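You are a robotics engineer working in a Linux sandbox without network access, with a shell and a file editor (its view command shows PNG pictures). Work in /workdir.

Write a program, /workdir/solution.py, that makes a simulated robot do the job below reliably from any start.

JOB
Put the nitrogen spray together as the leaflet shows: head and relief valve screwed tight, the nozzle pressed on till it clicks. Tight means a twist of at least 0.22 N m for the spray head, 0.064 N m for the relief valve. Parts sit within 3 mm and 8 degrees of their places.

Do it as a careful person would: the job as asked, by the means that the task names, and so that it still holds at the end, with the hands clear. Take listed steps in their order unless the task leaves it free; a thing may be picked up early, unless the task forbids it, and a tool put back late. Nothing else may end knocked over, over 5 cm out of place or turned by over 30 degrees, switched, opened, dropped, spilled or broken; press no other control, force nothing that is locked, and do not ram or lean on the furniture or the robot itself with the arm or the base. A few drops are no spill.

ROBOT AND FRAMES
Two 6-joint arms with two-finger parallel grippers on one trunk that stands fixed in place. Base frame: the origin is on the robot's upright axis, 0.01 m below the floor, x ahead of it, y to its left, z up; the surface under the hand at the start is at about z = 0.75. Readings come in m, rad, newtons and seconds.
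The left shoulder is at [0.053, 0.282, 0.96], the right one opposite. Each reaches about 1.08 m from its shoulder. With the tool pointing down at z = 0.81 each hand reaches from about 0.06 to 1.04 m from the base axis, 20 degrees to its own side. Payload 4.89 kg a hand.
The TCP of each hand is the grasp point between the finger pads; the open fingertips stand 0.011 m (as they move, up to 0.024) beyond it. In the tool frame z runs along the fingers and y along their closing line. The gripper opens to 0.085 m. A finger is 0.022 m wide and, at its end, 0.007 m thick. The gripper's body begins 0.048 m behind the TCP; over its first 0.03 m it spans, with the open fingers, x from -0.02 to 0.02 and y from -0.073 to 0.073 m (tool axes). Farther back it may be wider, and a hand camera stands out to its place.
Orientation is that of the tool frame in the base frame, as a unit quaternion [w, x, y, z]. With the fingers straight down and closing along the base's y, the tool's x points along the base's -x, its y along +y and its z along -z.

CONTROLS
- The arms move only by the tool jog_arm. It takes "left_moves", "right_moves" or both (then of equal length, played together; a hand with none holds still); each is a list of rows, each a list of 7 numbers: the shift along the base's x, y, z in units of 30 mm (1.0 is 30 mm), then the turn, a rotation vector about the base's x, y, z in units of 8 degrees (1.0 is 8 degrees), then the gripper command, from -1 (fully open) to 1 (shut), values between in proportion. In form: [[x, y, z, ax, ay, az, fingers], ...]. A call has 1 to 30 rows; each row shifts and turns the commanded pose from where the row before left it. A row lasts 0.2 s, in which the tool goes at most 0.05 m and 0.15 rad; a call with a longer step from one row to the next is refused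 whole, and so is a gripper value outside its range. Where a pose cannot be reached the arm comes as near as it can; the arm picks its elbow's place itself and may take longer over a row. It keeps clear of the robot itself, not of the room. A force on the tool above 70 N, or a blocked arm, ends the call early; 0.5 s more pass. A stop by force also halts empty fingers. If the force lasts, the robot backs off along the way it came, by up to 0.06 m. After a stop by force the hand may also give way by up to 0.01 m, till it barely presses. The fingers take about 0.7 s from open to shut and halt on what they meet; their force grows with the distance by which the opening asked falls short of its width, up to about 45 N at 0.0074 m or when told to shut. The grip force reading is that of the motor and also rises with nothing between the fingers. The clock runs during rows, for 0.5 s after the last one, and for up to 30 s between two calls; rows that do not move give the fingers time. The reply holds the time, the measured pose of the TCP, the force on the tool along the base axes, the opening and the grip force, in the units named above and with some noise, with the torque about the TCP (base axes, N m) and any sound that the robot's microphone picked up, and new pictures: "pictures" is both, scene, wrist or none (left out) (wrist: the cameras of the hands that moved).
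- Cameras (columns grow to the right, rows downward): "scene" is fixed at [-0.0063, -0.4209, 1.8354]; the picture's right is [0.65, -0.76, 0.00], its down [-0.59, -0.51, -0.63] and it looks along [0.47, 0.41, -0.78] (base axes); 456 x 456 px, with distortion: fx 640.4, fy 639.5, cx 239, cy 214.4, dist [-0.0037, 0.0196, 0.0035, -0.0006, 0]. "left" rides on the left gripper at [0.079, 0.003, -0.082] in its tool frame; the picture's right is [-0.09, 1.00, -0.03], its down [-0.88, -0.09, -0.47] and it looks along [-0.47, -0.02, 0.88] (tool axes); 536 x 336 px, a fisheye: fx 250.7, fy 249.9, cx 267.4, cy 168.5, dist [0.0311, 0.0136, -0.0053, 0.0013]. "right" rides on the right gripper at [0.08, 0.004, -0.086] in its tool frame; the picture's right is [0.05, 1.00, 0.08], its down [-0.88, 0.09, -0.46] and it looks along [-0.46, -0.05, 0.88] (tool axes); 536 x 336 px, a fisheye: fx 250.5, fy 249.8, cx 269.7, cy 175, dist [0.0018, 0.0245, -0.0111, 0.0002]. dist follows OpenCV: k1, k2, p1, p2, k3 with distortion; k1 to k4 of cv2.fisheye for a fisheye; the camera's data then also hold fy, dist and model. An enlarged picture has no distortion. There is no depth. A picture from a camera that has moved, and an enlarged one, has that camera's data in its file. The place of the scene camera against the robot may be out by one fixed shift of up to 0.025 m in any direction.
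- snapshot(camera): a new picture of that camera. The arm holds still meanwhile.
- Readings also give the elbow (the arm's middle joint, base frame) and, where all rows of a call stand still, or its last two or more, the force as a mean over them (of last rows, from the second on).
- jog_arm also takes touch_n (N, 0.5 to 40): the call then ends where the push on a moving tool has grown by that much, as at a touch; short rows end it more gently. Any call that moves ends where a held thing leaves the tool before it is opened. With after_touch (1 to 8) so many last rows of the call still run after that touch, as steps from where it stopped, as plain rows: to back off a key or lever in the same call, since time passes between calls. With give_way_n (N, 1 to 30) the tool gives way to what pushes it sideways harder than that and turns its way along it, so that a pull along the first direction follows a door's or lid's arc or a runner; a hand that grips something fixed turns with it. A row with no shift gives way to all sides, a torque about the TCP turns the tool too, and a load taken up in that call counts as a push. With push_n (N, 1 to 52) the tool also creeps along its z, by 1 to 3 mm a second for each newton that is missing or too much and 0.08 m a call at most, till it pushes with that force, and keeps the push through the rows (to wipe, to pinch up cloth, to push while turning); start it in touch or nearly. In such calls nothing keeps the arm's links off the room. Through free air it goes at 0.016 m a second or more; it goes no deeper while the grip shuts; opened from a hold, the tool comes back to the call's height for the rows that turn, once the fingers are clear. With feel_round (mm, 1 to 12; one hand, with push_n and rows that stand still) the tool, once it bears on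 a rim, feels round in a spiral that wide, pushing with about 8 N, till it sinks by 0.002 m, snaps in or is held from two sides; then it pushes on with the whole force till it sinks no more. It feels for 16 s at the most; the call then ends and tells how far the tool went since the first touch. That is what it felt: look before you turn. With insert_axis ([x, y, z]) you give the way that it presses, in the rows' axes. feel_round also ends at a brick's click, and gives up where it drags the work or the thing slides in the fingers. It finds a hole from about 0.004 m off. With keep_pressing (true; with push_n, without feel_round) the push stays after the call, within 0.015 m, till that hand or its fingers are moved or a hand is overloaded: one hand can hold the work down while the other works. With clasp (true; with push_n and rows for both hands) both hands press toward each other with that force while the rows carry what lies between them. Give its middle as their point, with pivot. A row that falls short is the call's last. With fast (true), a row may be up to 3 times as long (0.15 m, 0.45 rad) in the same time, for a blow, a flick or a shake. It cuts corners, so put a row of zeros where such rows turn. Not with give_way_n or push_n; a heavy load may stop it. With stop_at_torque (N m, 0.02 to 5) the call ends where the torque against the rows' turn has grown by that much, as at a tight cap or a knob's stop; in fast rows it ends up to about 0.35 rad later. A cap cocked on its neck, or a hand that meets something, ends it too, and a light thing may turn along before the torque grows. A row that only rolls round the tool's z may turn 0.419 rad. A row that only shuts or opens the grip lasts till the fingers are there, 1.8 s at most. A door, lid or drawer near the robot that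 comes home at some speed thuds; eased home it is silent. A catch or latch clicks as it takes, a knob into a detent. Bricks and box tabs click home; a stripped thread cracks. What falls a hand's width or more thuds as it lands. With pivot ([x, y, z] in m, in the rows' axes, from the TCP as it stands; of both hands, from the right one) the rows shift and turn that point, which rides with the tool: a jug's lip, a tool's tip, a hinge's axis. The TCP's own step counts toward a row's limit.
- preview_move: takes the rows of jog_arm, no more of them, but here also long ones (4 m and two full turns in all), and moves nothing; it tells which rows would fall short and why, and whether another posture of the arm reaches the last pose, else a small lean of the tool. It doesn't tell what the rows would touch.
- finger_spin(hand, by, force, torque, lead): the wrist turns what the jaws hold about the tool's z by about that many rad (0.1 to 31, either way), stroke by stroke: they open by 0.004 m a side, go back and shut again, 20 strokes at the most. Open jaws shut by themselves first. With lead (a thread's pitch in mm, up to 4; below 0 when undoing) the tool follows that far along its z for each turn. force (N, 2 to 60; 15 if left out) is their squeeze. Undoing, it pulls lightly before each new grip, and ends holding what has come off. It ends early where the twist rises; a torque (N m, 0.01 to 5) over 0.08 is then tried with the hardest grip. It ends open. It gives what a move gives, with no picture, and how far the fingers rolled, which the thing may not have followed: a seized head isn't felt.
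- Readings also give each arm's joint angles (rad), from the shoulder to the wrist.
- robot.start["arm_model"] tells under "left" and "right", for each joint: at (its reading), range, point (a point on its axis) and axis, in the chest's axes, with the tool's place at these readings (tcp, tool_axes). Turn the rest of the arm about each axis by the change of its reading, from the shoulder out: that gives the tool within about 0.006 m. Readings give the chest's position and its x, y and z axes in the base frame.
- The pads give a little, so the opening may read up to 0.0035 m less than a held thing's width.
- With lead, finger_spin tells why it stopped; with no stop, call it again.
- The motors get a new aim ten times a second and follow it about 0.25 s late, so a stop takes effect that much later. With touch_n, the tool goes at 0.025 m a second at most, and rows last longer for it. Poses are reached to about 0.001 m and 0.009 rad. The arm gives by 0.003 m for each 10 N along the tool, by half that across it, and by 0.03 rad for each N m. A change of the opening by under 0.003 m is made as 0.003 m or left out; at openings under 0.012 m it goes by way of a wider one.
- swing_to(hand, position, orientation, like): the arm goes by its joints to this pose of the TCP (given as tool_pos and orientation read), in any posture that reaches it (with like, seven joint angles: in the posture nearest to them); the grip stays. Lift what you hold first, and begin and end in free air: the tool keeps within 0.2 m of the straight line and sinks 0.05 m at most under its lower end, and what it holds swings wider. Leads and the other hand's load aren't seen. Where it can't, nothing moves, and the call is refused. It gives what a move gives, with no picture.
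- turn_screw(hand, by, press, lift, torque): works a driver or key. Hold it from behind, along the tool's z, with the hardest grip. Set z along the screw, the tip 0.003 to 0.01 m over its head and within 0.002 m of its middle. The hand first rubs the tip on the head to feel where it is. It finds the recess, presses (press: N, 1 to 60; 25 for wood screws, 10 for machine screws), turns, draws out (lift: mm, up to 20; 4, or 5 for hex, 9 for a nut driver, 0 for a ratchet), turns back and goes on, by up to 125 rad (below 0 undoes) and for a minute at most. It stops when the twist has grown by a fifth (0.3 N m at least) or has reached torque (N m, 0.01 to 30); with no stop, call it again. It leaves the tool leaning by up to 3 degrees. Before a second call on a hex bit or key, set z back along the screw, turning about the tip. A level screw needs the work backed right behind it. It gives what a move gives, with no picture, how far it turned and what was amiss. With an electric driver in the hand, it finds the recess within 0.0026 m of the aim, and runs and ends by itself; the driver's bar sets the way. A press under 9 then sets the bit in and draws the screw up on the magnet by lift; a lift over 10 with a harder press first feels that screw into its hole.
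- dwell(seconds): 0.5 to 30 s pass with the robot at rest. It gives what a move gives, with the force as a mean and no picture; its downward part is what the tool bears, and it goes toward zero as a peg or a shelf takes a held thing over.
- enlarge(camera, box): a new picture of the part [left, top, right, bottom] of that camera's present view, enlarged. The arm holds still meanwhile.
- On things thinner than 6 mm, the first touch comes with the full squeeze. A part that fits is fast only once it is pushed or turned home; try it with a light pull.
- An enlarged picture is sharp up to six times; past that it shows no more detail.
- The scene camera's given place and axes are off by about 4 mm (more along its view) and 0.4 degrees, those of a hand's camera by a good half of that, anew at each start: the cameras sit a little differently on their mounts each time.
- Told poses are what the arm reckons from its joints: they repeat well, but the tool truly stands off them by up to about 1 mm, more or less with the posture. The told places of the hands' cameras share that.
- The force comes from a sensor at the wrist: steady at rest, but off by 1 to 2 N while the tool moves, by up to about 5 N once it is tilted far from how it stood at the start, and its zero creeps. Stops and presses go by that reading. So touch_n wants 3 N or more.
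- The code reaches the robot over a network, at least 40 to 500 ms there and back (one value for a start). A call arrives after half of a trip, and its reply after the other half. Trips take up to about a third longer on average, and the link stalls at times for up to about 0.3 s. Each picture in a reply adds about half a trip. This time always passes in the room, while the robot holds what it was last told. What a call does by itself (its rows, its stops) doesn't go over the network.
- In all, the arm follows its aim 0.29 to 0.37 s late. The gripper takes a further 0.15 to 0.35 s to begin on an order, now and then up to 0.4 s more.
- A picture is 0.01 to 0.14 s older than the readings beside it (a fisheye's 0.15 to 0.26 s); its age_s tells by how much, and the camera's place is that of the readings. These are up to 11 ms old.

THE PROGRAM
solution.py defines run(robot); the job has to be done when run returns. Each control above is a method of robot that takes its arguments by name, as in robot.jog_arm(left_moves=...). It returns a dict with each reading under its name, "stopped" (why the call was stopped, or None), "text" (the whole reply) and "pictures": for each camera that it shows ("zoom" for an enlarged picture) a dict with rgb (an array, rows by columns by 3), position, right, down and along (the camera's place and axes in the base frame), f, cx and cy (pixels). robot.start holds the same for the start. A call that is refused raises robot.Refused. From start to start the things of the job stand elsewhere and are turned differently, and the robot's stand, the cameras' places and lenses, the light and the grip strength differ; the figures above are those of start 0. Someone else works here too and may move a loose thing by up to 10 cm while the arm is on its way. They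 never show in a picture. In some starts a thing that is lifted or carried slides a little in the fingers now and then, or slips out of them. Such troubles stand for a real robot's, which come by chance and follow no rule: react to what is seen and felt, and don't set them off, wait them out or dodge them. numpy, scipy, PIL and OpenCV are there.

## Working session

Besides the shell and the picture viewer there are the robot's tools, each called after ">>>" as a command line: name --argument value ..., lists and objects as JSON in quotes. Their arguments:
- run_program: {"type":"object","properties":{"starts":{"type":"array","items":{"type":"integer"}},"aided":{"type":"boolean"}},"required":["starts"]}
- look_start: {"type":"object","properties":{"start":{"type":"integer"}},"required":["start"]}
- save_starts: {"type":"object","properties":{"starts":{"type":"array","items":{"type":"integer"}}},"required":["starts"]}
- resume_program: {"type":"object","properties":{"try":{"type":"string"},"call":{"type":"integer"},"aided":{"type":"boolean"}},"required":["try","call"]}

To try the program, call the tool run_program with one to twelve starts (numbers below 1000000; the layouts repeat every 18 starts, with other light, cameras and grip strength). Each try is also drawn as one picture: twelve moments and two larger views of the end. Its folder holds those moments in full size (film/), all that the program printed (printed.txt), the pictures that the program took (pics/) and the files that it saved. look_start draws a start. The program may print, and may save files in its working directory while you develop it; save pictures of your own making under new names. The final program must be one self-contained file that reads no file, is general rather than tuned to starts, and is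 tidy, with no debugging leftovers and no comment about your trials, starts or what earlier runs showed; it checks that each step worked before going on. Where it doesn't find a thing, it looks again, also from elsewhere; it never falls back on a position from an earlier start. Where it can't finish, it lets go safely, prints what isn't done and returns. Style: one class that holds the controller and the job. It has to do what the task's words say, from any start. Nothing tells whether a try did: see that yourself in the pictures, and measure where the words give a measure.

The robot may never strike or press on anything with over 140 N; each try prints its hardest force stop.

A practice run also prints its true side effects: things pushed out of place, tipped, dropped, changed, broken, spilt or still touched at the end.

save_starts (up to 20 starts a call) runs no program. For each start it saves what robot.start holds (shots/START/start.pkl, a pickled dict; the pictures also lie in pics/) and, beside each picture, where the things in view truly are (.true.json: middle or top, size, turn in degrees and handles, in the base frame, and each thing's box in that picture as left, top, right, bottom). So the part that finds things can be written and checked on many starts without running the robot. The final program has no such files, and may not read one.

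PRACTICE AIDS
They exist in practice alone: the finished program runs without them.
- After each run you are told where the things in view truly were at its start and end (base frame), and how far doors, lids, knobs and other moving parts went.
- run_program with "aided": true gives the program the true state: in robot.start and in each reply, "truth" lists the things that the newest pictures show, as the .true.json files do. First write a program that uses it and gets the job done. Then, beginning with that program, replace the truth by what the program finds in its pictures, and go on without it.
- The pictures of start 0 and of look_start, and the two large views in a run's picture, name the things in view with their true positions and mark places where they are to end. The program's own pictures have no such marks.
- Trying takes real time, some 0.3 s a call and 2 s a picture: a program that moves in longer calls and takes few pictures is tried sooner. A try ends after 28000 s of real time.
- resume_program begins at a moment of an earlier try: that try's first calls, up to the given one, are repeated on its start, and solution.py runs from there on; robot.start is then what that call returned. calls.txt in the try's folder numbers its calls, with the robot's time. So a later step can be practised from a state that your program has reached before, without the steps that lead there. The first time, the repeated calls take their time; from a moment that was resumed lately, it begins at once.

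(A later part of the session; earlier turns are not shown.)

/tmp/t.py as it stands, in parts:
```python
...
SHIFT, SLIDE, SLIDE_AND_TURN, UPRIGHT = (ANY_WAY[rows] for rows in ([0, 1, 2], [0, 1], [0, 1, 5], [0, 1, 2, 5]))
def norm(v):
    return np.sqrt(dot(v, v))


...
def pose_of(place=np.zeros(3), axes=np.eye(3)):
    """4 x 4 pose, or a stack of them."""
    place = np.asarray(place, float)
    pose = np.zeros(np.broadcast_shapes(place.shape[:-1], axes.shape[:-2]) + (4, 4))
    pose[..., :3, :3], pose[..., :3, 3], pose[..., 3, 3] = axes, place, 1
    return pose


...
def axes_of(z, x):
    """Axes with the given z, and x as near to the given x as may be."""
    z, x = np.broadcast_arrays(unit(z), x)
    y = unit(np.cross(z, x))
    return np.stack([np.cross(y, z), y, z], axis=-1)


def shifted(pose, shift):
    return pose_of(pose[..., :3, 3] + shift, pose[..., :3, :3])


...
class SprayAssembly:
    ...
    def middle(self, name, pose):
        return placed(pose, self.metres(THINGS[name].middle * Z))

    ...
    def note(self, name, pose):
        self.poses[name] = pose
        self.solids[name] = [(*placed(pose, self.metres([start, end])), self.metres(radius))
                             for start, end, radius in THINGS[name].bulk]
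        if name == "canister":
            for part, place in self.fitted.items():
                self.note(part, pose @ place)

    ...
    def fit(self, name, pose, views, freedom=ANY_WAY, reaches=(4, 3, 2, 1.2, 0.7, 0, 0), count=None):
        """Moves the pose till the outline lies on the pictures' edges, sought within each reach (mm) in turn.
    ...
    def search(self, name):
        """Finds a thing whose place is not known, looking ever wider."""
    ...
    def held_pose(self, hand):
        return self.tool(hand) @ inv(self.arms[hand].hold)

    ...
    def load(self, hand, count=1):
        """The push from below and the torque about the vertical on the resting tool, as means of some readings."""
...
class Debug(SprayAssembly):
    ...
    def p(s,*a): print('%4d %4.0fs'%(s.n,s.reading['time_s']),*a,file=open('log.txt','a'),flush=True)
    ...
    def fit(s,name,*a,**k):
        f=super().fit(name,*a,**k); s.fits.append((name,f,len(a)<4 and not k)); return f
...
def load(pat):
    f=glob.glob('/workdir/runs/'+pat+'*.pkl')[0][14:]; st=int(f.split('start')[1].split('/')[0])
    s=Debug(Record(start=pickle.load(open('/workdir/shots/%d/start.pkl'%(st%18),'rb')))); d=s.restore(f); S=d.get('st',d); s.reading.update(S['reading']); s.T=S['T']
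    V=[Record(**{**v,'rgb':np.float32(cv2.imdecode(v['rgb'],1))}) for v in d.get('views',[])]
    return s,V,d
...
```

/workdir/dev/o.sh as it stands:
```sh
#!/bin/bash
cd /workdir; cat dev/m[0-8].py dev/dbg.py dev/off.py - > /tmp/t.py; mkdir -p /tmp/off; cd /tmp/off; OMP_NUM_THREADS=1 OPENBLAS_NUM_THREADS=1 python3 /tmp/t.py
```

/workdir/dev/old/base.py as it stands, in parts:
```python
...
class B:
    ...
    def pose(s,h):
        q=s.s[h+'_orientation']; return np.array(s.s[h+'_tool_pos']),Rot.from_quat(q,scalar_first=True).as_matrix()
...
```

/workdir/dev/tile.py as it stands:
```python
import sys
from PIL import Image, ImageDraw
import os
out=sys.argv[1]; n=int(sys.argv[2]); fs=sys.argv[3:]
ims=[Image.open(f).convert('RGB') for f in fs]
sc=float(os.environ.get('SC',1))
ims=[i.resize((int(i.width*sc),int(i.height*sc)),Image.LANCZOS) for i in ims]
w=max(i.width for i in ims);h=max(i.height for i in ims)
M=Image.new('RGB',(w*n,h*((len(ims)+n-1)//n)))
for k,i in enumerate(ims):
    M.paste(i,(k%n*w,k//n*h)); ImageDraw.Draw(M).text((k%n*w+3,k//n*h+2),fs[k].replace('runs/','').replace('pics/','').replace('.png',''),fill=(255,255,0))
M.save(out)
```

```bash
cd /workdir; tail -n +8 runs/042_start36/log.txt | cut -c1-170 | head -24; for k in 40 46; do echo; sed -n '/DONE valve/,$p' runs/042_start$k/log.txt | cut -c1-190 | head -34; done
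```

```text
  74  209s 06_inspect_tube True m 0.96 alt 0.46 at [0.788 0.047 0.754] ax [-0.89 -0.41  0.18]
  80  224s 07_inspect_ring True m 0.99 alt 0.00 at [0.614 0.172 0.765] ax [0.   0.01 1.  ]
  87  241s 08_pick_ring True left tilt 90 cam -0.0 open 28 m 0.95 moved [0.0 -0.2 0.0] w 0.0099 50.3
  92  252s 09_aim_ring None can [0.39, 0.44, 0.99] [1.5 0.7] part [0.62] [0.8 -0.7 -0.8] 1.1deg
 101  269s   touch ring [0.5 -0.0 16.5]
 110  289s 10_inspect_ring True m 0.98 alt 0.40 at [0.611 0.028 0.871] ax [0.33 0.15 0.93]
 116  300s 11_inspect_ring True m 0.97 alt 0.00 at [0.611 0.028 0.871] ax [0.32 0.15 0.93]
 122  312s 12_inspect_ring True m 0.97 alt 0.00 at [0.611 0.028 0.871] ax [0.32 0.15 0.93]
 128  324s 13_inspect_ring True m 0.97 alt 0.00 at [0.611 0.028 0.871] ax [0.32 0.15 0.93]
 134  336s 14_inspect_ring True m 0.97 alt 0.00 at [0.611 0.028 0.871] ax [0.32 0.15 0.93]
 140  347s 15_inspect_ring True m 0.97 alt 0.00 at [0.611 0.028 0.871] ax [0.32 0.15 0.93]
 146  359s 16_inspect_ring True m 0.97 alt 0.00 at [0.611 0.028 0.871] ax [0.32 0.15 0.93]
 152  370s 17_inspect_ring True m 0.98 alt 0.00 at [0.611 0.028 0.871] ax [0.32 0.15 0.93]
 158  382s 18_inspect_ring True m 0.98 alt 0.00 at [0.611 0.028 0.871] ax [0.32 0.15 0.93]
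 164  394s 19_inspect_ring True m 0.97 alt 0.00 at [0.611 0.028 0.871] ax [0.32 0.16 0.93]
 170  406s 20_inspect_ring True m 0.98 alt 0.00 at [0.611 0.028 0.871] ax [0.32 0.15 0.93]
 176  418s 21_inspect_ring True m 0.98 alt 0.00 at [0.611 0.028 0.871] ax [0.32 0.15 0.93]
 177  425s END cpu 24

 412  904s DONE valve
 422  930s 39_pick_nozzle True left tilt -12 cam -1.0 open 30 m 0.77 moved [0.1 1.5 0.0] w 0.0113 47.9
 424  941s   touch nozzle [-125.8 -4.2 -140.6]
 426  944s put down nozzle [ 0.6753 -0.0171  0.7573]
 433  965s 40_inspect_nozzle True m 0.67 alt 0.00 at [ 0.674 -0.017  0.752] ax [0.53 0.85 0.02]
 441  986s 41_pick_nozzle True left tilt 48 cam -0.7 open 30 m 0.66 moved [0.2 0.7 0.0] w 0.0121 47.7
 446  999s 42_aim_nozzle None can [0.44, 0.73, 0.72] [-0.3 0.7] part [0.64] [-2.0 0.0 2.5] 4.4deg
 453 1011s   touch nozzle [0.4 0.3 0.5]
 454 1012s TEXT ['heard: thud']
 462 1028s 43_inspect_nozzle False m 0.04 alt 0.00 at [ 0.802 -0.012  0.898] ax [-0.07 -0.02  1.  ]
 476 1059s overview 6 44_overview
 504 1127s overview 6 45_overview
 511 1146s 46_inspect_nozzle True m 0.81 alt 0.00 at [ 1.045 -0.01   0.743] ax [ 0.72  0.69 -0.01]
 518 1169s 47_inspect_nozzle True m 0.77 alt 0.00 at [ 1.045 -0.009  0.744] ax [0.71 0.7  0.  ]
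 525 1191s 48_inspect_nozzle True m 0.74 alt 0.00 at [ 1.045 -0.01   0.743] ax [0.71 0.7  0.  ]
 532 1214s 49_inspect_nozzle True m 0.78 alt 0.00 at [ 1.045 -0.01   0.743] ax [ 0.72  0.69 -0.01]
 539 1236s 50_inspect_nozzle True m 0.77 alt 0.00 at [ 1.045 -0.01   0.743] ax [ 0.71  0.7  -0.  ]
 546 1258s 51_inspect_nozzle True m 0.78 alt 0.00 at [ 1.045 -0.01   0.743] ax [ 0.72  0.7  -0.  ]
 553 1281s 52_inspect_nozzle True m 0.78 alt 0.00 at [ 1.045 -0.01   0.743] ax [ 0.72  0.69 -0.01]
 560 1303s 53_inspect_nozzle True m 0.76 alt 0.00 at [ 1.045 -0.009  0.743] ax [ 0.72  0.69 -0.01]
 567 1326s 54_inspect_nozzle True m 0.78 alt 0.00 at [ 1.045 -0.01   0.743] ax [ 0.72  0.7  -0.  ]
 574 1348s 55_inspect_nozzle True m 0.78 alt 0.00 at [ 1.045 -0.01   0.743] ax [0.71 0.7  0.  ]
 581 1371s 56_inspect_nozzle True m 0.76 alt 0.00 at [ 1.045 -0.01   0.743] ax [ 0.71  0.7  -0.  ]
 582 1377s END cpu 56

 560 1417s DONE valve
 568 1441s 54_pick_nozzle True left tilt 35 cam -0.8 open 30 m 0.75 moved [-0.1 -0.4 0.0] w 0.0119 37.8
 569 1444s STOP stopped in row 9 (left hand): the held thing left the tool; the commanded pose is now the measured one
 569 1444s TEXT ['heard: thud, thud, thud']
 571 1448s put down nozzle [0.8995 0.0205 0.8921]
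 577 1459s 55_inspect_nozzle False m 0.05 alt 0.00 at [0.9   0.017 0.893] ax [-0.12  0.74  0.66]
 591 1495s overview 6 56_overview
 605 1530s overview 6 57_overview
 612 1550s 58_inspect_nozzle False nothing near [0.5407 0.0939 0.8139]
 626 1585s overview 6 59_overview
 633 1606s 60_inspect_nozzle True m 0.42 alt 0.00 at [0.66  0.561 0.754] ax [ 0.36 -0.93  0.02]
 636 1616s 61_pick_nozzle False left tilt 48 cam -0.7 open 30 m 0.40 moved [0.4 0.2 0.0] w 0.0299 0.1
 642 1628s 62_inspect_nozzle False m 0.44 alt 0.39 at [0.686 0.583 0.756] ax [-0.48  0.87 -0.09]
 656 1662s overview 6 63_overview
 663 1682s 64_inspect_nozzle False m 0.39 alt 0.00 at [0.673 0.605 0.758] ax [ 0.62 -0.72 -0.32]
 669 1697s 65_inspect_nozzle True m 0.45 alt 0.00 at [0.677 0.597 0.758] ax [ 0.6  -0.77 -0.22]
 672 1705s 66_pick_nozzle False left tilt 12 cam -1.0 open 30 m 0.28 moved [0.9 1.2 0.0] w 0.0299 0.0
 678 1717s 67_inspect_nozzle False m 0.37 alt 0.33 at [0.674 0.607 0.754] ax [ 0.5  -0.87  0.04]
 692 1751s overview 6 68_overview
 699 1770s 69_inspect_nozzle False m 0.40 alt 0.00 at [0.678 0.598 0.756] ax [ 0.46 -0.88 -0.08]
 705 1785s 70_inspect_nozzle True m 0.50 alt 0.46 at [0.683 0.59  0.755] ax [-0.51  0.86  0.08]
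 708 1794s 71_pick_nozzle False left tilt 12 cam -1.0 open 30 m 0.38 moved [0.7 -0.8 0.0] w 0.0299 0.1
 714 1806s 72_inspect_nozzle False m 0.41 alt 0.39 at [0.66  0.562 0.756] ax [ 0.37 -0.93 -0.05]
 729 1848s overview 6 73_overview
 736 1867s 74_inspect_nozzle True m 0.43 alt 0.34 at [0.673 0.606 0.756] ax [ 0.52 -0.84 -0.12]
 739 1877s 75_pick_nozzle False left tilt 12 cam -1.0 open 30 m 0.37 moved [0.8 -1.3 0.0] w 0.0299 0.0
 745 1889s 76_inspect_nozzle True m 0.48 alt 0.38 at [0.66  0.56  0.753] ax [ 0.36 -0.87  0.33]
 748 1897s 77_pick_nozzle False left tilt 12 cam -1.0 open 30 m 0.37 moved [4.0 -6.0 0.0] w 0.0299 0.0
 754 1912s 78_inspect_nozzle False m 0.36 alt 0.35 at [0.659 0.561 0.755] ax [ 0.35 -0.94  0.03]
 768 1947s overview 6 79_overview
 775 1967s 80_inspect_nozzle True m 0.51 alt 0.29 at [0.66  0.562 0.755] ax [ 0.33 -0.94  0.02]
 782 1988s 81_pick_nozzle True left tilt 35 cam -0.8 open 30 m 0.48 moved [-0.1 -0.2 0.0] w 0.0133 37.8
 787 2002s 82_aim_nozzle None can [0.59, 0.7, 0.73] [0.1 -0.1] part [0.36, 0.4] [-0.2 -0.0 -0.8] 11.0deg
 793 2022s 83_aim_nozzle None can [0.57, 0.68, 0.72] [0.2 -0.3] part [0.33, 0.47] [1.0 -0.4 -0.5] 13.6deg
```

```bash
cd /workdir; python3 - <<'E'
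import re,glob
import numpy as np
for f in sorted(glob.glob('runs/0*/log.txt')):
    L=open(f).read().split('\n')
    for i,l in enumerate(L):
        if 'left the tool' in l:
            m=[re.search(r'put down (\w+) \[([^]]*)\]',x) for x in L[i:i+5]]; m=[x for x in m if x]
            if not m: continue
            n=m[0].group(1); p=np.array(m[0].group(2).split(),float)
            t=[re.search(r'inspect_%s True.* at \[([^]]*)\]'%n,x) for x in L[i:i+14]]; t=[x for x in t if x]
            q=np.array(t[0].group(1).split(),float) if t else p*np.nan
            print(f[5:-8],n,p.round(2),'->',q.round(2),'%.2f'%np.hypot(*(q-p)[:2]))
E
grep -h "touch nozzle" runs/0[34]*/log.txt | awk '{print $NF}' | tr -d ']' | sort -n | awk '$1>-20' | tr '\n' ' '; echo; grep -h "touch valve" runs/0[34]*/log.txt | awk '{print $NF}' | tr -d ']' | sort -n | awk '$1>-20' | tr '\n' ' '; echo;  grep -h -B1 "touch ring" runs/0[34]*/log.txt | grep -v '^--' | sed 's/.*None can//; s/.*touch ring//; s/part.*//' | paste - - | cut -c1-80 | paste - -; SC=0.8 python3 dev/tile.py view/a.png 1 runs/042_start36/09_aim_ring.jpg runs/042_start36/10_inspect_ring.jpg runs/042_start40/42_aim_nozzle.jpg
```

```text
030_start1 tube [0.64 0.14 0.91] -> [0.68 0.06 0.74] 0.09
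031_start11 valve [ 0.63 -0.05  0.81] -> [ 0.62 -0.1   0.75] 0.05
031_start17 ring [0.72 0.12 0.77] -> [0.72 0.12 0.74] 0.00
031_start17 ring [0.74 0.1  0.82] -> [0.73 0.11 0.74] 0.01
031_start5 valve [0.75 0.19 0.91] -> [0.69 0.22 0.76] 0.06
031_start5 nozzle [0.65 0.15 0.79] -> [0.62 0.13 0.76] 0.04
031_start5 nozzle [0.68 0.13 0.87] -> [0.7  0.13 0.76] 0.02
031_start9 tube [ 0.83 -0.07  0.89] -> [ 0.83 -0.14  0.75] 0.07
041_start19 tube [0.58 0.08 0.92] -> [0.77 0.23 0.74] 0.24
041_start19 head [ 0.64 -0.01  0.9 ] -> [ 0.59 -0.07  0.77] 0.08
041_start21 tube [ 0.71 -0.02  0.87] -> [0.57 0.01 0.75] 0.14
041_start32 tube [ 0.68 -0.05  0.77] -> [ 0.73 -0.02  0.75] 0.06
041_start32 nozzle [ 0.68 -0.11  0.85] -> [ 0.72 -0.15  0.76] 0.06
042_start38 tube [0.65 0.11 0.87] -> [0.71 0.16 0.76] 0.08
042_start38 head [0.65 0.15 0.87] -> [0.63 0.17 0.76] 0.03
042_start39 valve [0.8  0.07 0.9 ] -> [0.84 0.06 0.76] 0.04
042_start40 ring [ 0.79 -0.05  0.9 ] -> [ 0.8  -0.07  0.76] 0.02
042_start46 tube [ 0.58 -0.05  0.84] -> [ 0.58 -0.05  0.75] 0.01
042_start46 valve [0.8  0.02 0.92] -> [0.74 0.07 0.76] 0.08
042_start46 nozzle [0.9  0.02 0.89] -> [0.66 0.56 0.75] 0.59
-3.1 -3.0 -2.9 -2.5 -2.5 -2.5 -2.5 -2.5 -2.3 -2.1 -2.1 -1.8 -1.8 -1.7 -1.7 -1.6 -1.6 -1.5 -1.5 -1.4 -1.3 -1.2 -1.2 -1.1 -1.1 -1.0 -0.7 -0.6 -0.5 -0.5 -0.5 -0.3 -0.2 -0.0 0.4 0.4 0.5 1.6 2.1 2.1 2.5 2.8 3.6 3.7 
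-1.2 -1.1 -0.9 -0.8 -0.6 -0.5 -0.3 -0.2 -0.1 -0.1 0.0 0.0 0.1 0.1 0.1 0.2 0.2 0.2 0.3 0.3 0.4 0.4 0.4 0.5 0.6 0.6 0.6 0.7 0.9 0.9 1.0 1.0 1.1 1.1 1.5 2.0 2.2 3.8 3.9 4.0 4.4 4.4 4.7 4.8 4.9 5.1 5.1 5.3 5.3 5.5 5.6 5.9 6.0 6.0 6.0 6.1 6.1 6.1 6.2 6.3 6.3 6.3 6.4 6.4 6.5 6.5 6.5 6.5 6.6 6.6 6.6 6.7 6.7 6.7 6.8 6.8 6.8 6.9 7.0 7.0 7.0 
 [0.39, 0.51, 1.0] [1.5 0.0] 	 [-0.2 -0.5 15.4]	 [0.69, 0.51, 1.0] [0.2 0.1] 	 [0.3 -0.4 14.3]
 [0.6, 0.57, 1.0] [0.2 -0.4] 	 [-0.2 -0.1 14.9]	 [0.71, 0.49, 0.99] [-0.3 0.2] 	 [0.6 0.9 15.1]
 [0.72, 0.47, 1.0] [-0.1 0.2] 	 [-0.6 0.1 13.6]	 [0.29, 0.51, 0.99] [0.8 0.4] 	 [-0.0 -0.0 14.6]
 [0.7, 0.48, 1.0] [-0.0 -0.2] 	 [0.2 -0.1 14.7]	 [0.66, 0.47, 1.0] [0.3 -0.4] 	 [0.2 0.3 14.9]
 [0.71, 0.51, 1.0] [-0.0 -0.6] 	 [0.3 0.3 13.9]	 [0.71, 0.6, 1.0] [0.2 -0.1] 	 [-0.3 -0.2 14.8]
 [0.65, 0.52, 0.99] [-0.0 0.2] 	 [-0.1 0.3 13.6]	 [0.7, 0.5, 1.0] [-0.0 -0.1] 	 [0.0 0.8 14.3]
 [0.69, 0.48, 0.99] [-0.6 0.1] 	 [0.6 -0.4 14.8]	 [0.61, 0.54, 0.99] [0.3 0.0] 	 [-0.0 0.1 13.2]
 [0.31, 0.54, 1.0] [0.6 -0.3] 	 [-0.3 -0.2 13.3]	 [0.58, 0.52, 0.99] [-0.3 0.2] 	 [-0.4 -0.1 14.4]
 [0.66, 0.48, 1.0] [0.3 0.4] 	 [0.1 0.2 14.9]	 [0.68, 0.53, 1.0] [-0.4 0.0] 	 [-0.3 -0.0 13.8]
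 [0.66, 0.52, 1.0] [0.5 0.1] 	 [-0.0 0.5 14.1]	 [0.75, 0.57, 1.0] [-0.2 0.1] 	 [0.1 0.0 14.1]
 [0.63, 0.48, 1.0] [-0.0 0.2] 	 [0.1 0.3 14.1]	 [0.42, 0.6, 1.0] [0.2 -0.5] 	 [-102.2 34.3 -103.8]
 [0.43, 0.56, 1.0] [0.0 0.2] 	 [-0.0 0.0 15.7]	 [0.65, 0.51, 0.99] [-0.6 0.1] 	 [-0.1 0.0 13.7]
 [0.5, 0.56, 1.0] [-0.5 -1.3] 	 [-95.9 -27.8 -99.3]	 [0.75, 0.55, 1.0] [-0.2 1.3] 	 [-0.0 0.0 13.7]
 [0.52, 0.43, 0.97] [-0.0 0.6] 	 [-0.5 -0.1 14.7]	 [0.69, 0.56, 1.0] [-0.1 -0.3] 	 [0.2 -0.9 15.0]
 [0.44, 0.54, 1.0] [0.2 -0.4] 	 [-0.3 -0.4 14.5]	 [0.64, 0.59, 1.0] [0.3 0.4] 	 [-0.2 0.5 15.1]
 [0.7, 0.53, 1.0] [0.1 -0.3] 	 [0.2 0.7 13.9]	 [0.74, 0.54, 1.0] [-0.3 -0.1] 	 [0.1 0.3 14.8]
 [0.39, 0.44, 0.99] [1.5 0.7] 	 [0.5 -0.0 16.5]	 [0.71, 0.54, 1.0] [0.2 0.4] 	 [0.4 -0.4 14.2]
 [0.7, 0.53, 1.0] [0.1 0.1] 	 [0.7 -0.2 14.8]	 [0.55, 0.56, 0.99] [-0.1 -0.1] 	 [-0.7 0.1 15.2]
 [0.31, 0.47, 1.0] [0.1 -0.7] 	 [-0.3 -0.6 13.3]	 [0.75, 0.53, 1.0] [0.3 0.2] 	 [-0.3 0.1 14.5]
 [0.54, 0.58, 1.0] [0.4 -0.9] 	 [0.2 -0.0 13.9]	 [0.72, 0.56, 1.0] [-0.1 0.2] 	 [0.2 0.2 14.8]
 [0.66, 0.5, 1.0] [-0.1 -0.0] 	 [0.1 0.1 14.3]	 [0.39, 0.56, 1.0] [0.8 0.2] 	 [56.7 -88.7 -98.7]
 [0.6, 0.56, 1.0] [-1.0 -0.2] 	 [0.4 0.1 15.1]	 [0.6, 0.47, 1.0] [0.2 -0.4] 	 [-48.5 96.0 -101.3]
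 [0.66, 0.54, 1.0] [-0.5 0.3] 	 [0.2 -0.0 13.5]	 [0.5, 0.48, 1.0] [0.1 0.2] 	 [-100.8 -9.7 -103.3]
 [0.31, 0.53, 0.98] [0.5 -0.4] 	 [0.5 0.2 14.6]	
```

View /workdir/view/a.png

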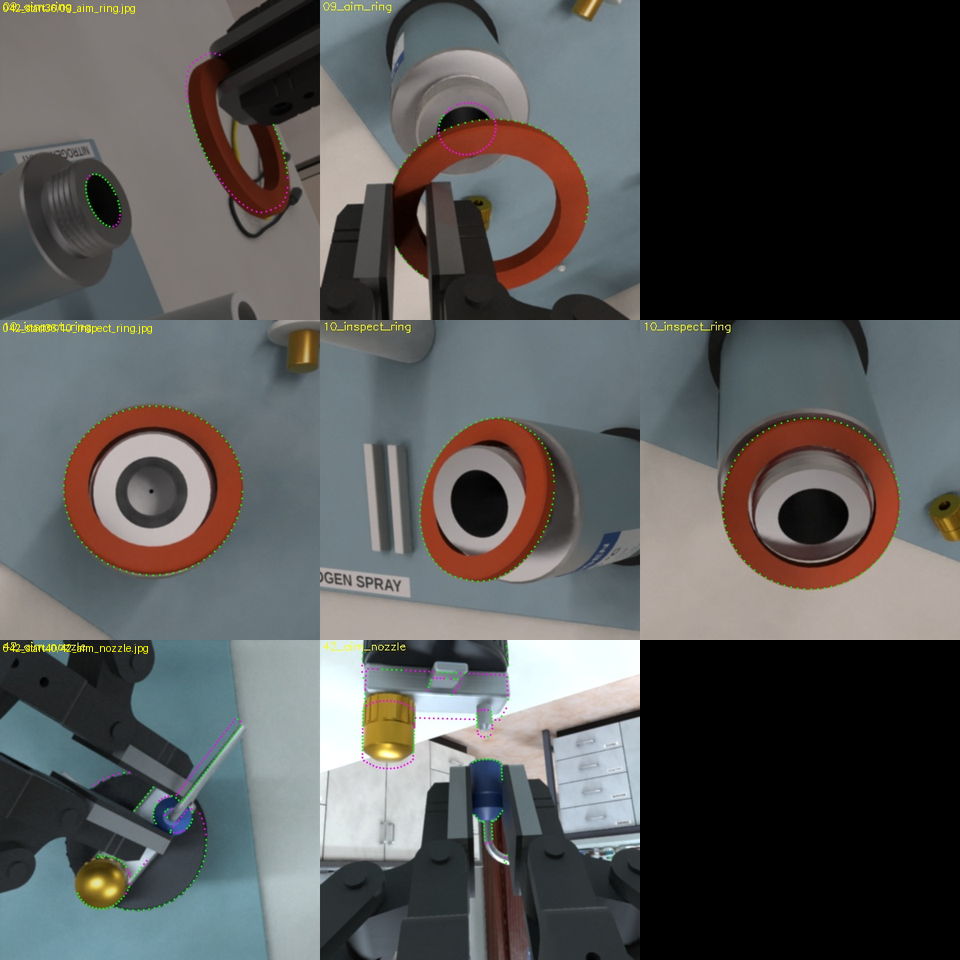

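```bash
cd /workdir; grep -E "cal |inspect_(head|valve|ring|tube)|HOME|MOUNTED|touch|run " runs/042_start40/log.txt | cut -c1-130 | head -50; echo; grep -h "HOME head" runs/0[34]*/log.txt | awk '{print $8}' | tr -d ']' | sort -n | tr '\n' ' '; echo; grep -h "HOME valve" runs/0[34]*/log.txt | awk '{print $8}' | tr -d ']' | sort -n | tr '\n' ' ';  echo; grep -h -B1 "HOME head" runs/0[34]*/log.txt | grep err | sed 's/.*err//' | awk '{print $3}' | tr -d ']' | sort -n | tr '\n' ' '
```

```text
  28   60s cal right [ 0.7826 -0.0287  0.8578  0.9312] None [0.8 -2.2 1.6]
  40  100s cal left [ 0.7824 -0.0285  0.8566  0.9223] None [-1.5 3.7 -3.1]
  46  110s 02_inspect_head True m 0.86 alt 0.00 at [0.667 0.152 0.745] ax [ 0.   -0.01  1.  ]
  60  152s 04_inspect_valve True m 0.86 alt 0.52 at [0.876 0.07  0.745] ax [-0.98  0.18  0.01]
  66  164s 05_inspect_tube True m 0.90 alt 0.43 at [0.619 0.087 0.746] ax [ 0.31 -0.94  0.13]
  73  183s 06_inspect_ring True m 0.95 alt 0.00 at [ 0.82  -0.159  0.754] ax [ 0. -0.  1.]
  93  216s 08_inspect_ring False m 0.00 alt 0.00 at [ 0.79  -0.052  0.903] ax [-0.  0.  1.]
 113  259s 10_inspect_ring True m 0.90 alt 0.00 at [ 0.802 -0.069  0.764] ax [ 0.23 -0.66  0.72]
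 134  296s   touch ring [-0.3 -0.6 13.3]
 143  312s 13_inspect_ring True m 0.77 alt 0.00 at [ 0.781 -0.029  0.843] ax [-0.02 -0.01  1.  ]
 143  312s MOUNTED ring [-1.5 -0.1 0.2] cpu 14
 161  349s   touch tube [-0.5 0.9 0.4]
 170  367s 16_inspect_tube True m 0.67 alt 0.00 at [ 0.78  -0.029  0.767] ax [0.02 0.   1.  ]
 170  367s MOUNTED tube [-0.2 -0.2 0.9] cpu 15
 187  404s 18_inspect_head True m 0.80 alt 0.00 at [0.668 0.154 0.745] ax [ 0. -0.  1.]
 202  435s   touch head [0.1 0.1 0.2]
 211  455s 21_inspect_head True m 0.71 alt 0.00 at [ 0.784 -0.029  0.854] ax [-0. -0.  1.]
 211  455s MOUNTED head [0.0 0.0 0.5] cpu 17
 220  484s   run right False 200 of 200 z 173.1 [-0.5 0.1 -1.2] F [-1.9, -0.9, 15.1] T [-0.02, 0.18, 0.02] w 0.0503
 229  511s   run right False 175 of 175 z 171.6 [0.2 0.4 -1.1] F [-1.6, -1.0, 14.8] T [-0.05, 0.19, 0.02] w 0.0499
 240  542s   run right False 185 of 185 z 171.4 [0.0 0.1 -1.3] F [-3.0, -1.1, 14.8] T [0.47, 0.37, 0.03] w 0.0499
 249  568s   run right False 180 of 180 z 169.6 [-0.4 -0.1 -1.2] F [-2.9, -1.9, 14.2] T [0.11, -0.05, 0.0] w 0.0499
 258  588s   run right True 65 of 180 z 168.7 [0.3 -0.1 -0.4] F [0.5, 0.4, 0.3] T [0.01, -0.06, -0.04] w 0.0499
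 285  630s 28_inspect_head True m 0.77 alt 0.00 at [ 0.787 -0.026  0.849] ax [ 0. -0.  1.]
 285  630s HOME head True [0.0 0.0 1.2] -57.5
 304  668s   touch valve [0.0 0.0 0.2]
 313  685s 31_inspect_valve True m 0.76 alt 0.00 at [ 0.779 -0.042  0.895] ax [-0.01  0.    1.  ]
 313  685s MOUNTED valve [0.1 0.0 0.2] cpu 20
 325  718s   run right False 324 of 325 z 193.2 [0.3 0.3 -1.0] F [-1.7, -0.2, 8.6] T [0.01, 0.07, 0.0] w 0.0164
 336  759s   run right False 330 of 330 z 192.8 [0.2 0.3 -1.4] F [-0.3, 0.0, 7.7] T [0.02, 0.1, 0.02] w 0.0164
 348  802s   run right False 330 of 330 z 191.9 [0.4 0.2 -1.2] F [-2.0, -0.2, 6.6] T [-0.08, 0.0, 0.01] w 0.0164
 361  838s   run right True 196 of 325 z 191.2 [0.3 0.1 -0.7] F [0.1, 0.2, 0.7] T [-0.01, 0.01, -0.05] w 0.0164
 412  904s 38_inspect_valve True m 0.84 alt 0.00 at [ 0.782 -0.04   0.892] ax [ 0. -0.  1.]
 412  904s HOME valve True [0.1 0.0 0.3] -142.5
 424  941s   touch nozzle [-125.8 -4.2 -140.6]
 453 1011s   touch nozzle [0.4 0.3 0.5]

-1.6 -1.4 -1.3 -1.2 -1.2 -1.2 -1.1 -1.1 -1.0 -1.0 -1.0 -1.0 -1.0 -0.9 -0.9 -0.9 -0.9 -0.9 -0.8 -0.8 -0.8 -0.8 -0.8 -0.8 -0.7 -0.7 -0.7 -0.6 -0.6 -0.6 -0.6 -0.6 -0.6 -0.5 -0.4 -0.4 -0.3 -0.3 -0.3 -0.3 -0.2 -0.1 -0.1 -0.1 -0.0 0.4 0.6 1.2 2.0 2.1 
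-0.4 -0.2 -0.1 -0.1 0.0 0.1 0.1 0.1 0.1 0.1 0.1 0.2 0.2 0.2 0.2 0.2 0.2 0.2 0.3 0.3 0.3 0.3 0.3 0.3 0.3 0.4 0.4 0.4 0.4 0.4 0.4 0.4 0.5 0.6 0.6 0.6 0.6 
-0.7 -0.4 -0.2 -0.1 -0.1 -0.0 0.0 0.1 0.2 0.3 0.4 0.4 0.4 0.5 0.5 0.6 0.6 0.7 0.7 0.7 0.8 0.8 0.8 0.8 0.9 0.9 0.9 0.9 0.9 0.9 1.1 1.2 1.2 1.4 1.4 1.4 1.6 
```

```bash
cd /workdir/dev; cat > aimev.py <<'E'
import re,multiprocessing as mp
def cases(names):
    C=[]
    for f in sorted(glob.glob('/workdir/runs/0[34]*/log.txt')):
        L=open(f).read().split('\n')
        for i,l in enumerate(L):
            m=re.search(r'(\d+_aim_(\w+)) None',l)
            if m and m.group(2) in names and not ('042_start46' in f and m.group(2)=='nozzle'):
                T=[]
                for x in L[i+1:]:
                    t=re.search(r'touch \w+ \[(\S+) (\S+) (\S+)\]',x)
                    if not t or float(t.group(3))<-20: break
                    T.append(np.array(t.groups(),float)/1000)
                if T: C.append((f[14:-7]+m.group(1),m.group(2),T))
    return C
def est(s,V,hand,mode):
    name=s.arms[hand].held; pose=s.held_pose(hand); s.note(name,pose); c0=s.poses['canister']; views=sorted(V,key=lambda v:v.hand!=hand)
    x,y,z=s.tool(hand)[:3,:3].T; info=''
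    B=np.array([[*x,0,0,0],[*y*(mode=='y'),0,0,0],[*z,0,0,0],[0,0,0,*y],[0,0,0,*pose[:3,2]*(name in('head','nozzle'))]])
    headed='head' in s.fitted
    if mode in('y','n'): can=s.fit('canister',c0,views,SLIDE_AND_TURN if headed else SLIDE,(4,3,3,2,2)).pose
    else:
        can=s.fit('canister',c0,views,UPRIGHT if headed else SHIFT,(4,3,3,2,2)).pose
        if mode=='a':
            F=[s.fit('canister',can,[v],axes_of(s.middle('canister',can)-v.camera[:3,3],X+Y).T[:2]@SHIFT,(3,2,1,0,0)) for v in views]
            info=' '.join('%.2f'%f.match for f in F)
            if F[0].match>.35: can=F[0].pose
            views=[Record(**{**vars(v),'camera':shifted(v.camera,(can-f.pose)[:3,3]*(f.match>.35))}) for v,f in zip(views,F)]
    s.note('canister',can); f=s.fit(name,pose,views,B); seat=s.seat(name,'loose'); s.note('canister',c0)
    return seat,inv(f.pose)@s.tool(hand),f.pose,info+' m%.2f'%f.match
def job(c):
    f,name,T=c; s,V,d=load(f); h=d['hand']; R={m:est(s,V,h,m) for m in 'ynza'}
    seat,hold,p,_=R['y' if f<'042' else 'n']; out=[]
    for t in T:
        tool=pose_of(seat[:3,3]+t,axes_of(Z,p[:3,0]))@hold
        out.append((f,name,t,{m:(tool@inv(r[1])-r[0])[:3,3]*1000 for m,r in R.items()},R['a'][3]))
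    return out
def aimev(names):
    with mp.Pool(2) as p: R=sum(p.map(job,cases(names)),[])
    for n in names:
        A=[r for r in R if r[1]==n]; ok=np.array([r[2][2]<(.00045 if n=='nozzle' else .003) for r in A])
        print(n,ok.sum(),'ok',(~ok).sum(),'failed')
        for m in 'ynza':
            E=np.array([r[3][m] for r in A]); l=norm(E[:,:2])
            print(' ',m,'lat ok',np.percentile(l[ok],[50,90,100]).round(1),'lat fail',np.percentile(l[~ok],[10,25,50]).round(1),'auc %.2f'%(l[ok][:,None]<l[~ok]).mean(),'z ok %.1f+-%.2f'%(E[ok,2].mean(),E[ok,2].std()),np.percentile(E[ok,2],[0,100]).round(1),'z fail',np.percentile(E[~ok,2],[0,50,100]).round(1))
    return R
E
(cat aimev.py; echo "R=aimev(['valve','nozzle','head','tube']); pickle.dump(R,open('/tmp/R.pkl','wb'))") | ./o.sh
```

```text
valve 37 ok 44 failed
  y lat ok [0.6 1.1 1.7] lat fail [0.4 0.5 0.7] auc 0.67 z ok 0.3+-0.78 [-1.2  2.2] z fail [3.8 6.2 7. ]
  n lat ok [0.6 1.3 2.2] lat fail [0.4 0.7 1. ] auc 0.69 z ok 0.3+-0.76 [-1.2  2.2] z fail [4.  6.2 7. ]
  z lat ok [0.6 1.3 2.2] lat fail [0.4 0.6 1. ] auc 0.71 z ok 0.3+-0.63 [-1.4  2.1] z fail [4.  6.1 6.7]
  a lat ok [0.7 1.3 2.5] lat fail [0.4 0.6 1.1] auc 0.68 z ok 0.3+-0.64 [-1.5  2.2] z fail [3.9 6.3 7.5]
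nozzle 36 ok 8 failed
  y lat ok [0.5 1.1 1.9] lat fail [0.3 0.5 0.6] auc 0.61 z ok -1.4+-0.93 [-3.1  0.4] z fail [0.5 2.3 3.7]
  n lat ok [0.6 1.1 1.4] lat fail [0.3 0.5 0.5] auc 0.48 z ok -1.5+-0.90 [-3.1  0.4] z fail [0.5 2.3 3.7]
  z lat ok [0.6 1.1 1.9] lat fail [0.3 0.6 0.8] auc 0.57 z ok -1.3+-0.84 [-2.9  0.4] z fail [2.7 3.1 4.4]
  a lat ok [0.6 1.2 2.4] lat fail [0.3 0.4 0.7] auc 0.60 z ok -1.3+-0.82 [-2.9  0.4] z fail [2.9 3.5 4.6]
head 39 ok 29 failed
  y lat ok [0.5 0.9 1. ] lat fail [0.2 0.5 0.9] auc 0.73 z ok -0.5+-0.73 [-1.8  0.8] z fail [3.2 5.  6.6]
  n lat ok [0.5 0.9 1.8] lat fail [0.3 0.5 1. ] auc 0.72 z ok -0.6+-0.70 [-1.8  0.8] z fail [3.1 5.  6.8]
  z lat ok [0.7 1.2 2.6] lat fail [1.1 1.5 2.3] auc 0.91 z ok 0.0+-0.81 [-1.4  1.6] z fail [5.  7.4 8.5]
  a lat ok [0.8 1.8 2.6] lat fail [1.4 1.8 2.6] auc 0.92 z ok 0.1+-0.76 [-1.3  1.7] z fail [5.  7.7 8.7]
tube 45 ok 1 failed
  y lat ok [0.7 1.2 2.1] lat fail [0.8 0.8 0.8] auc 0.64 z ok 0.3+-0.48 [-0.5  1.6] z fail [10.6 10.6 10.6]
  n lat ok [0.7 1.5 3.4] lat fail [0.3 0.3 0.3] auc 0.11 z ok 0.3+-0.47 [-0.5  1.7] z fail [10.1 10.1 10.1]
  z lat ok [0.9 1.6 3.4] lat fail [0.3 0.3 0.3] auc 0.11 z ok 0.5+-0.68 [-1.9  2. ] z fail [10.3 10.3 10.3]
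  a lat ok [0.9 1.9 3.6] lat fail [1.4 1.4 1.4] auc 0.71 z ok 0.5+-0.71 [-1.9  2.2] z fail [9.6 9.6 9.6]
```

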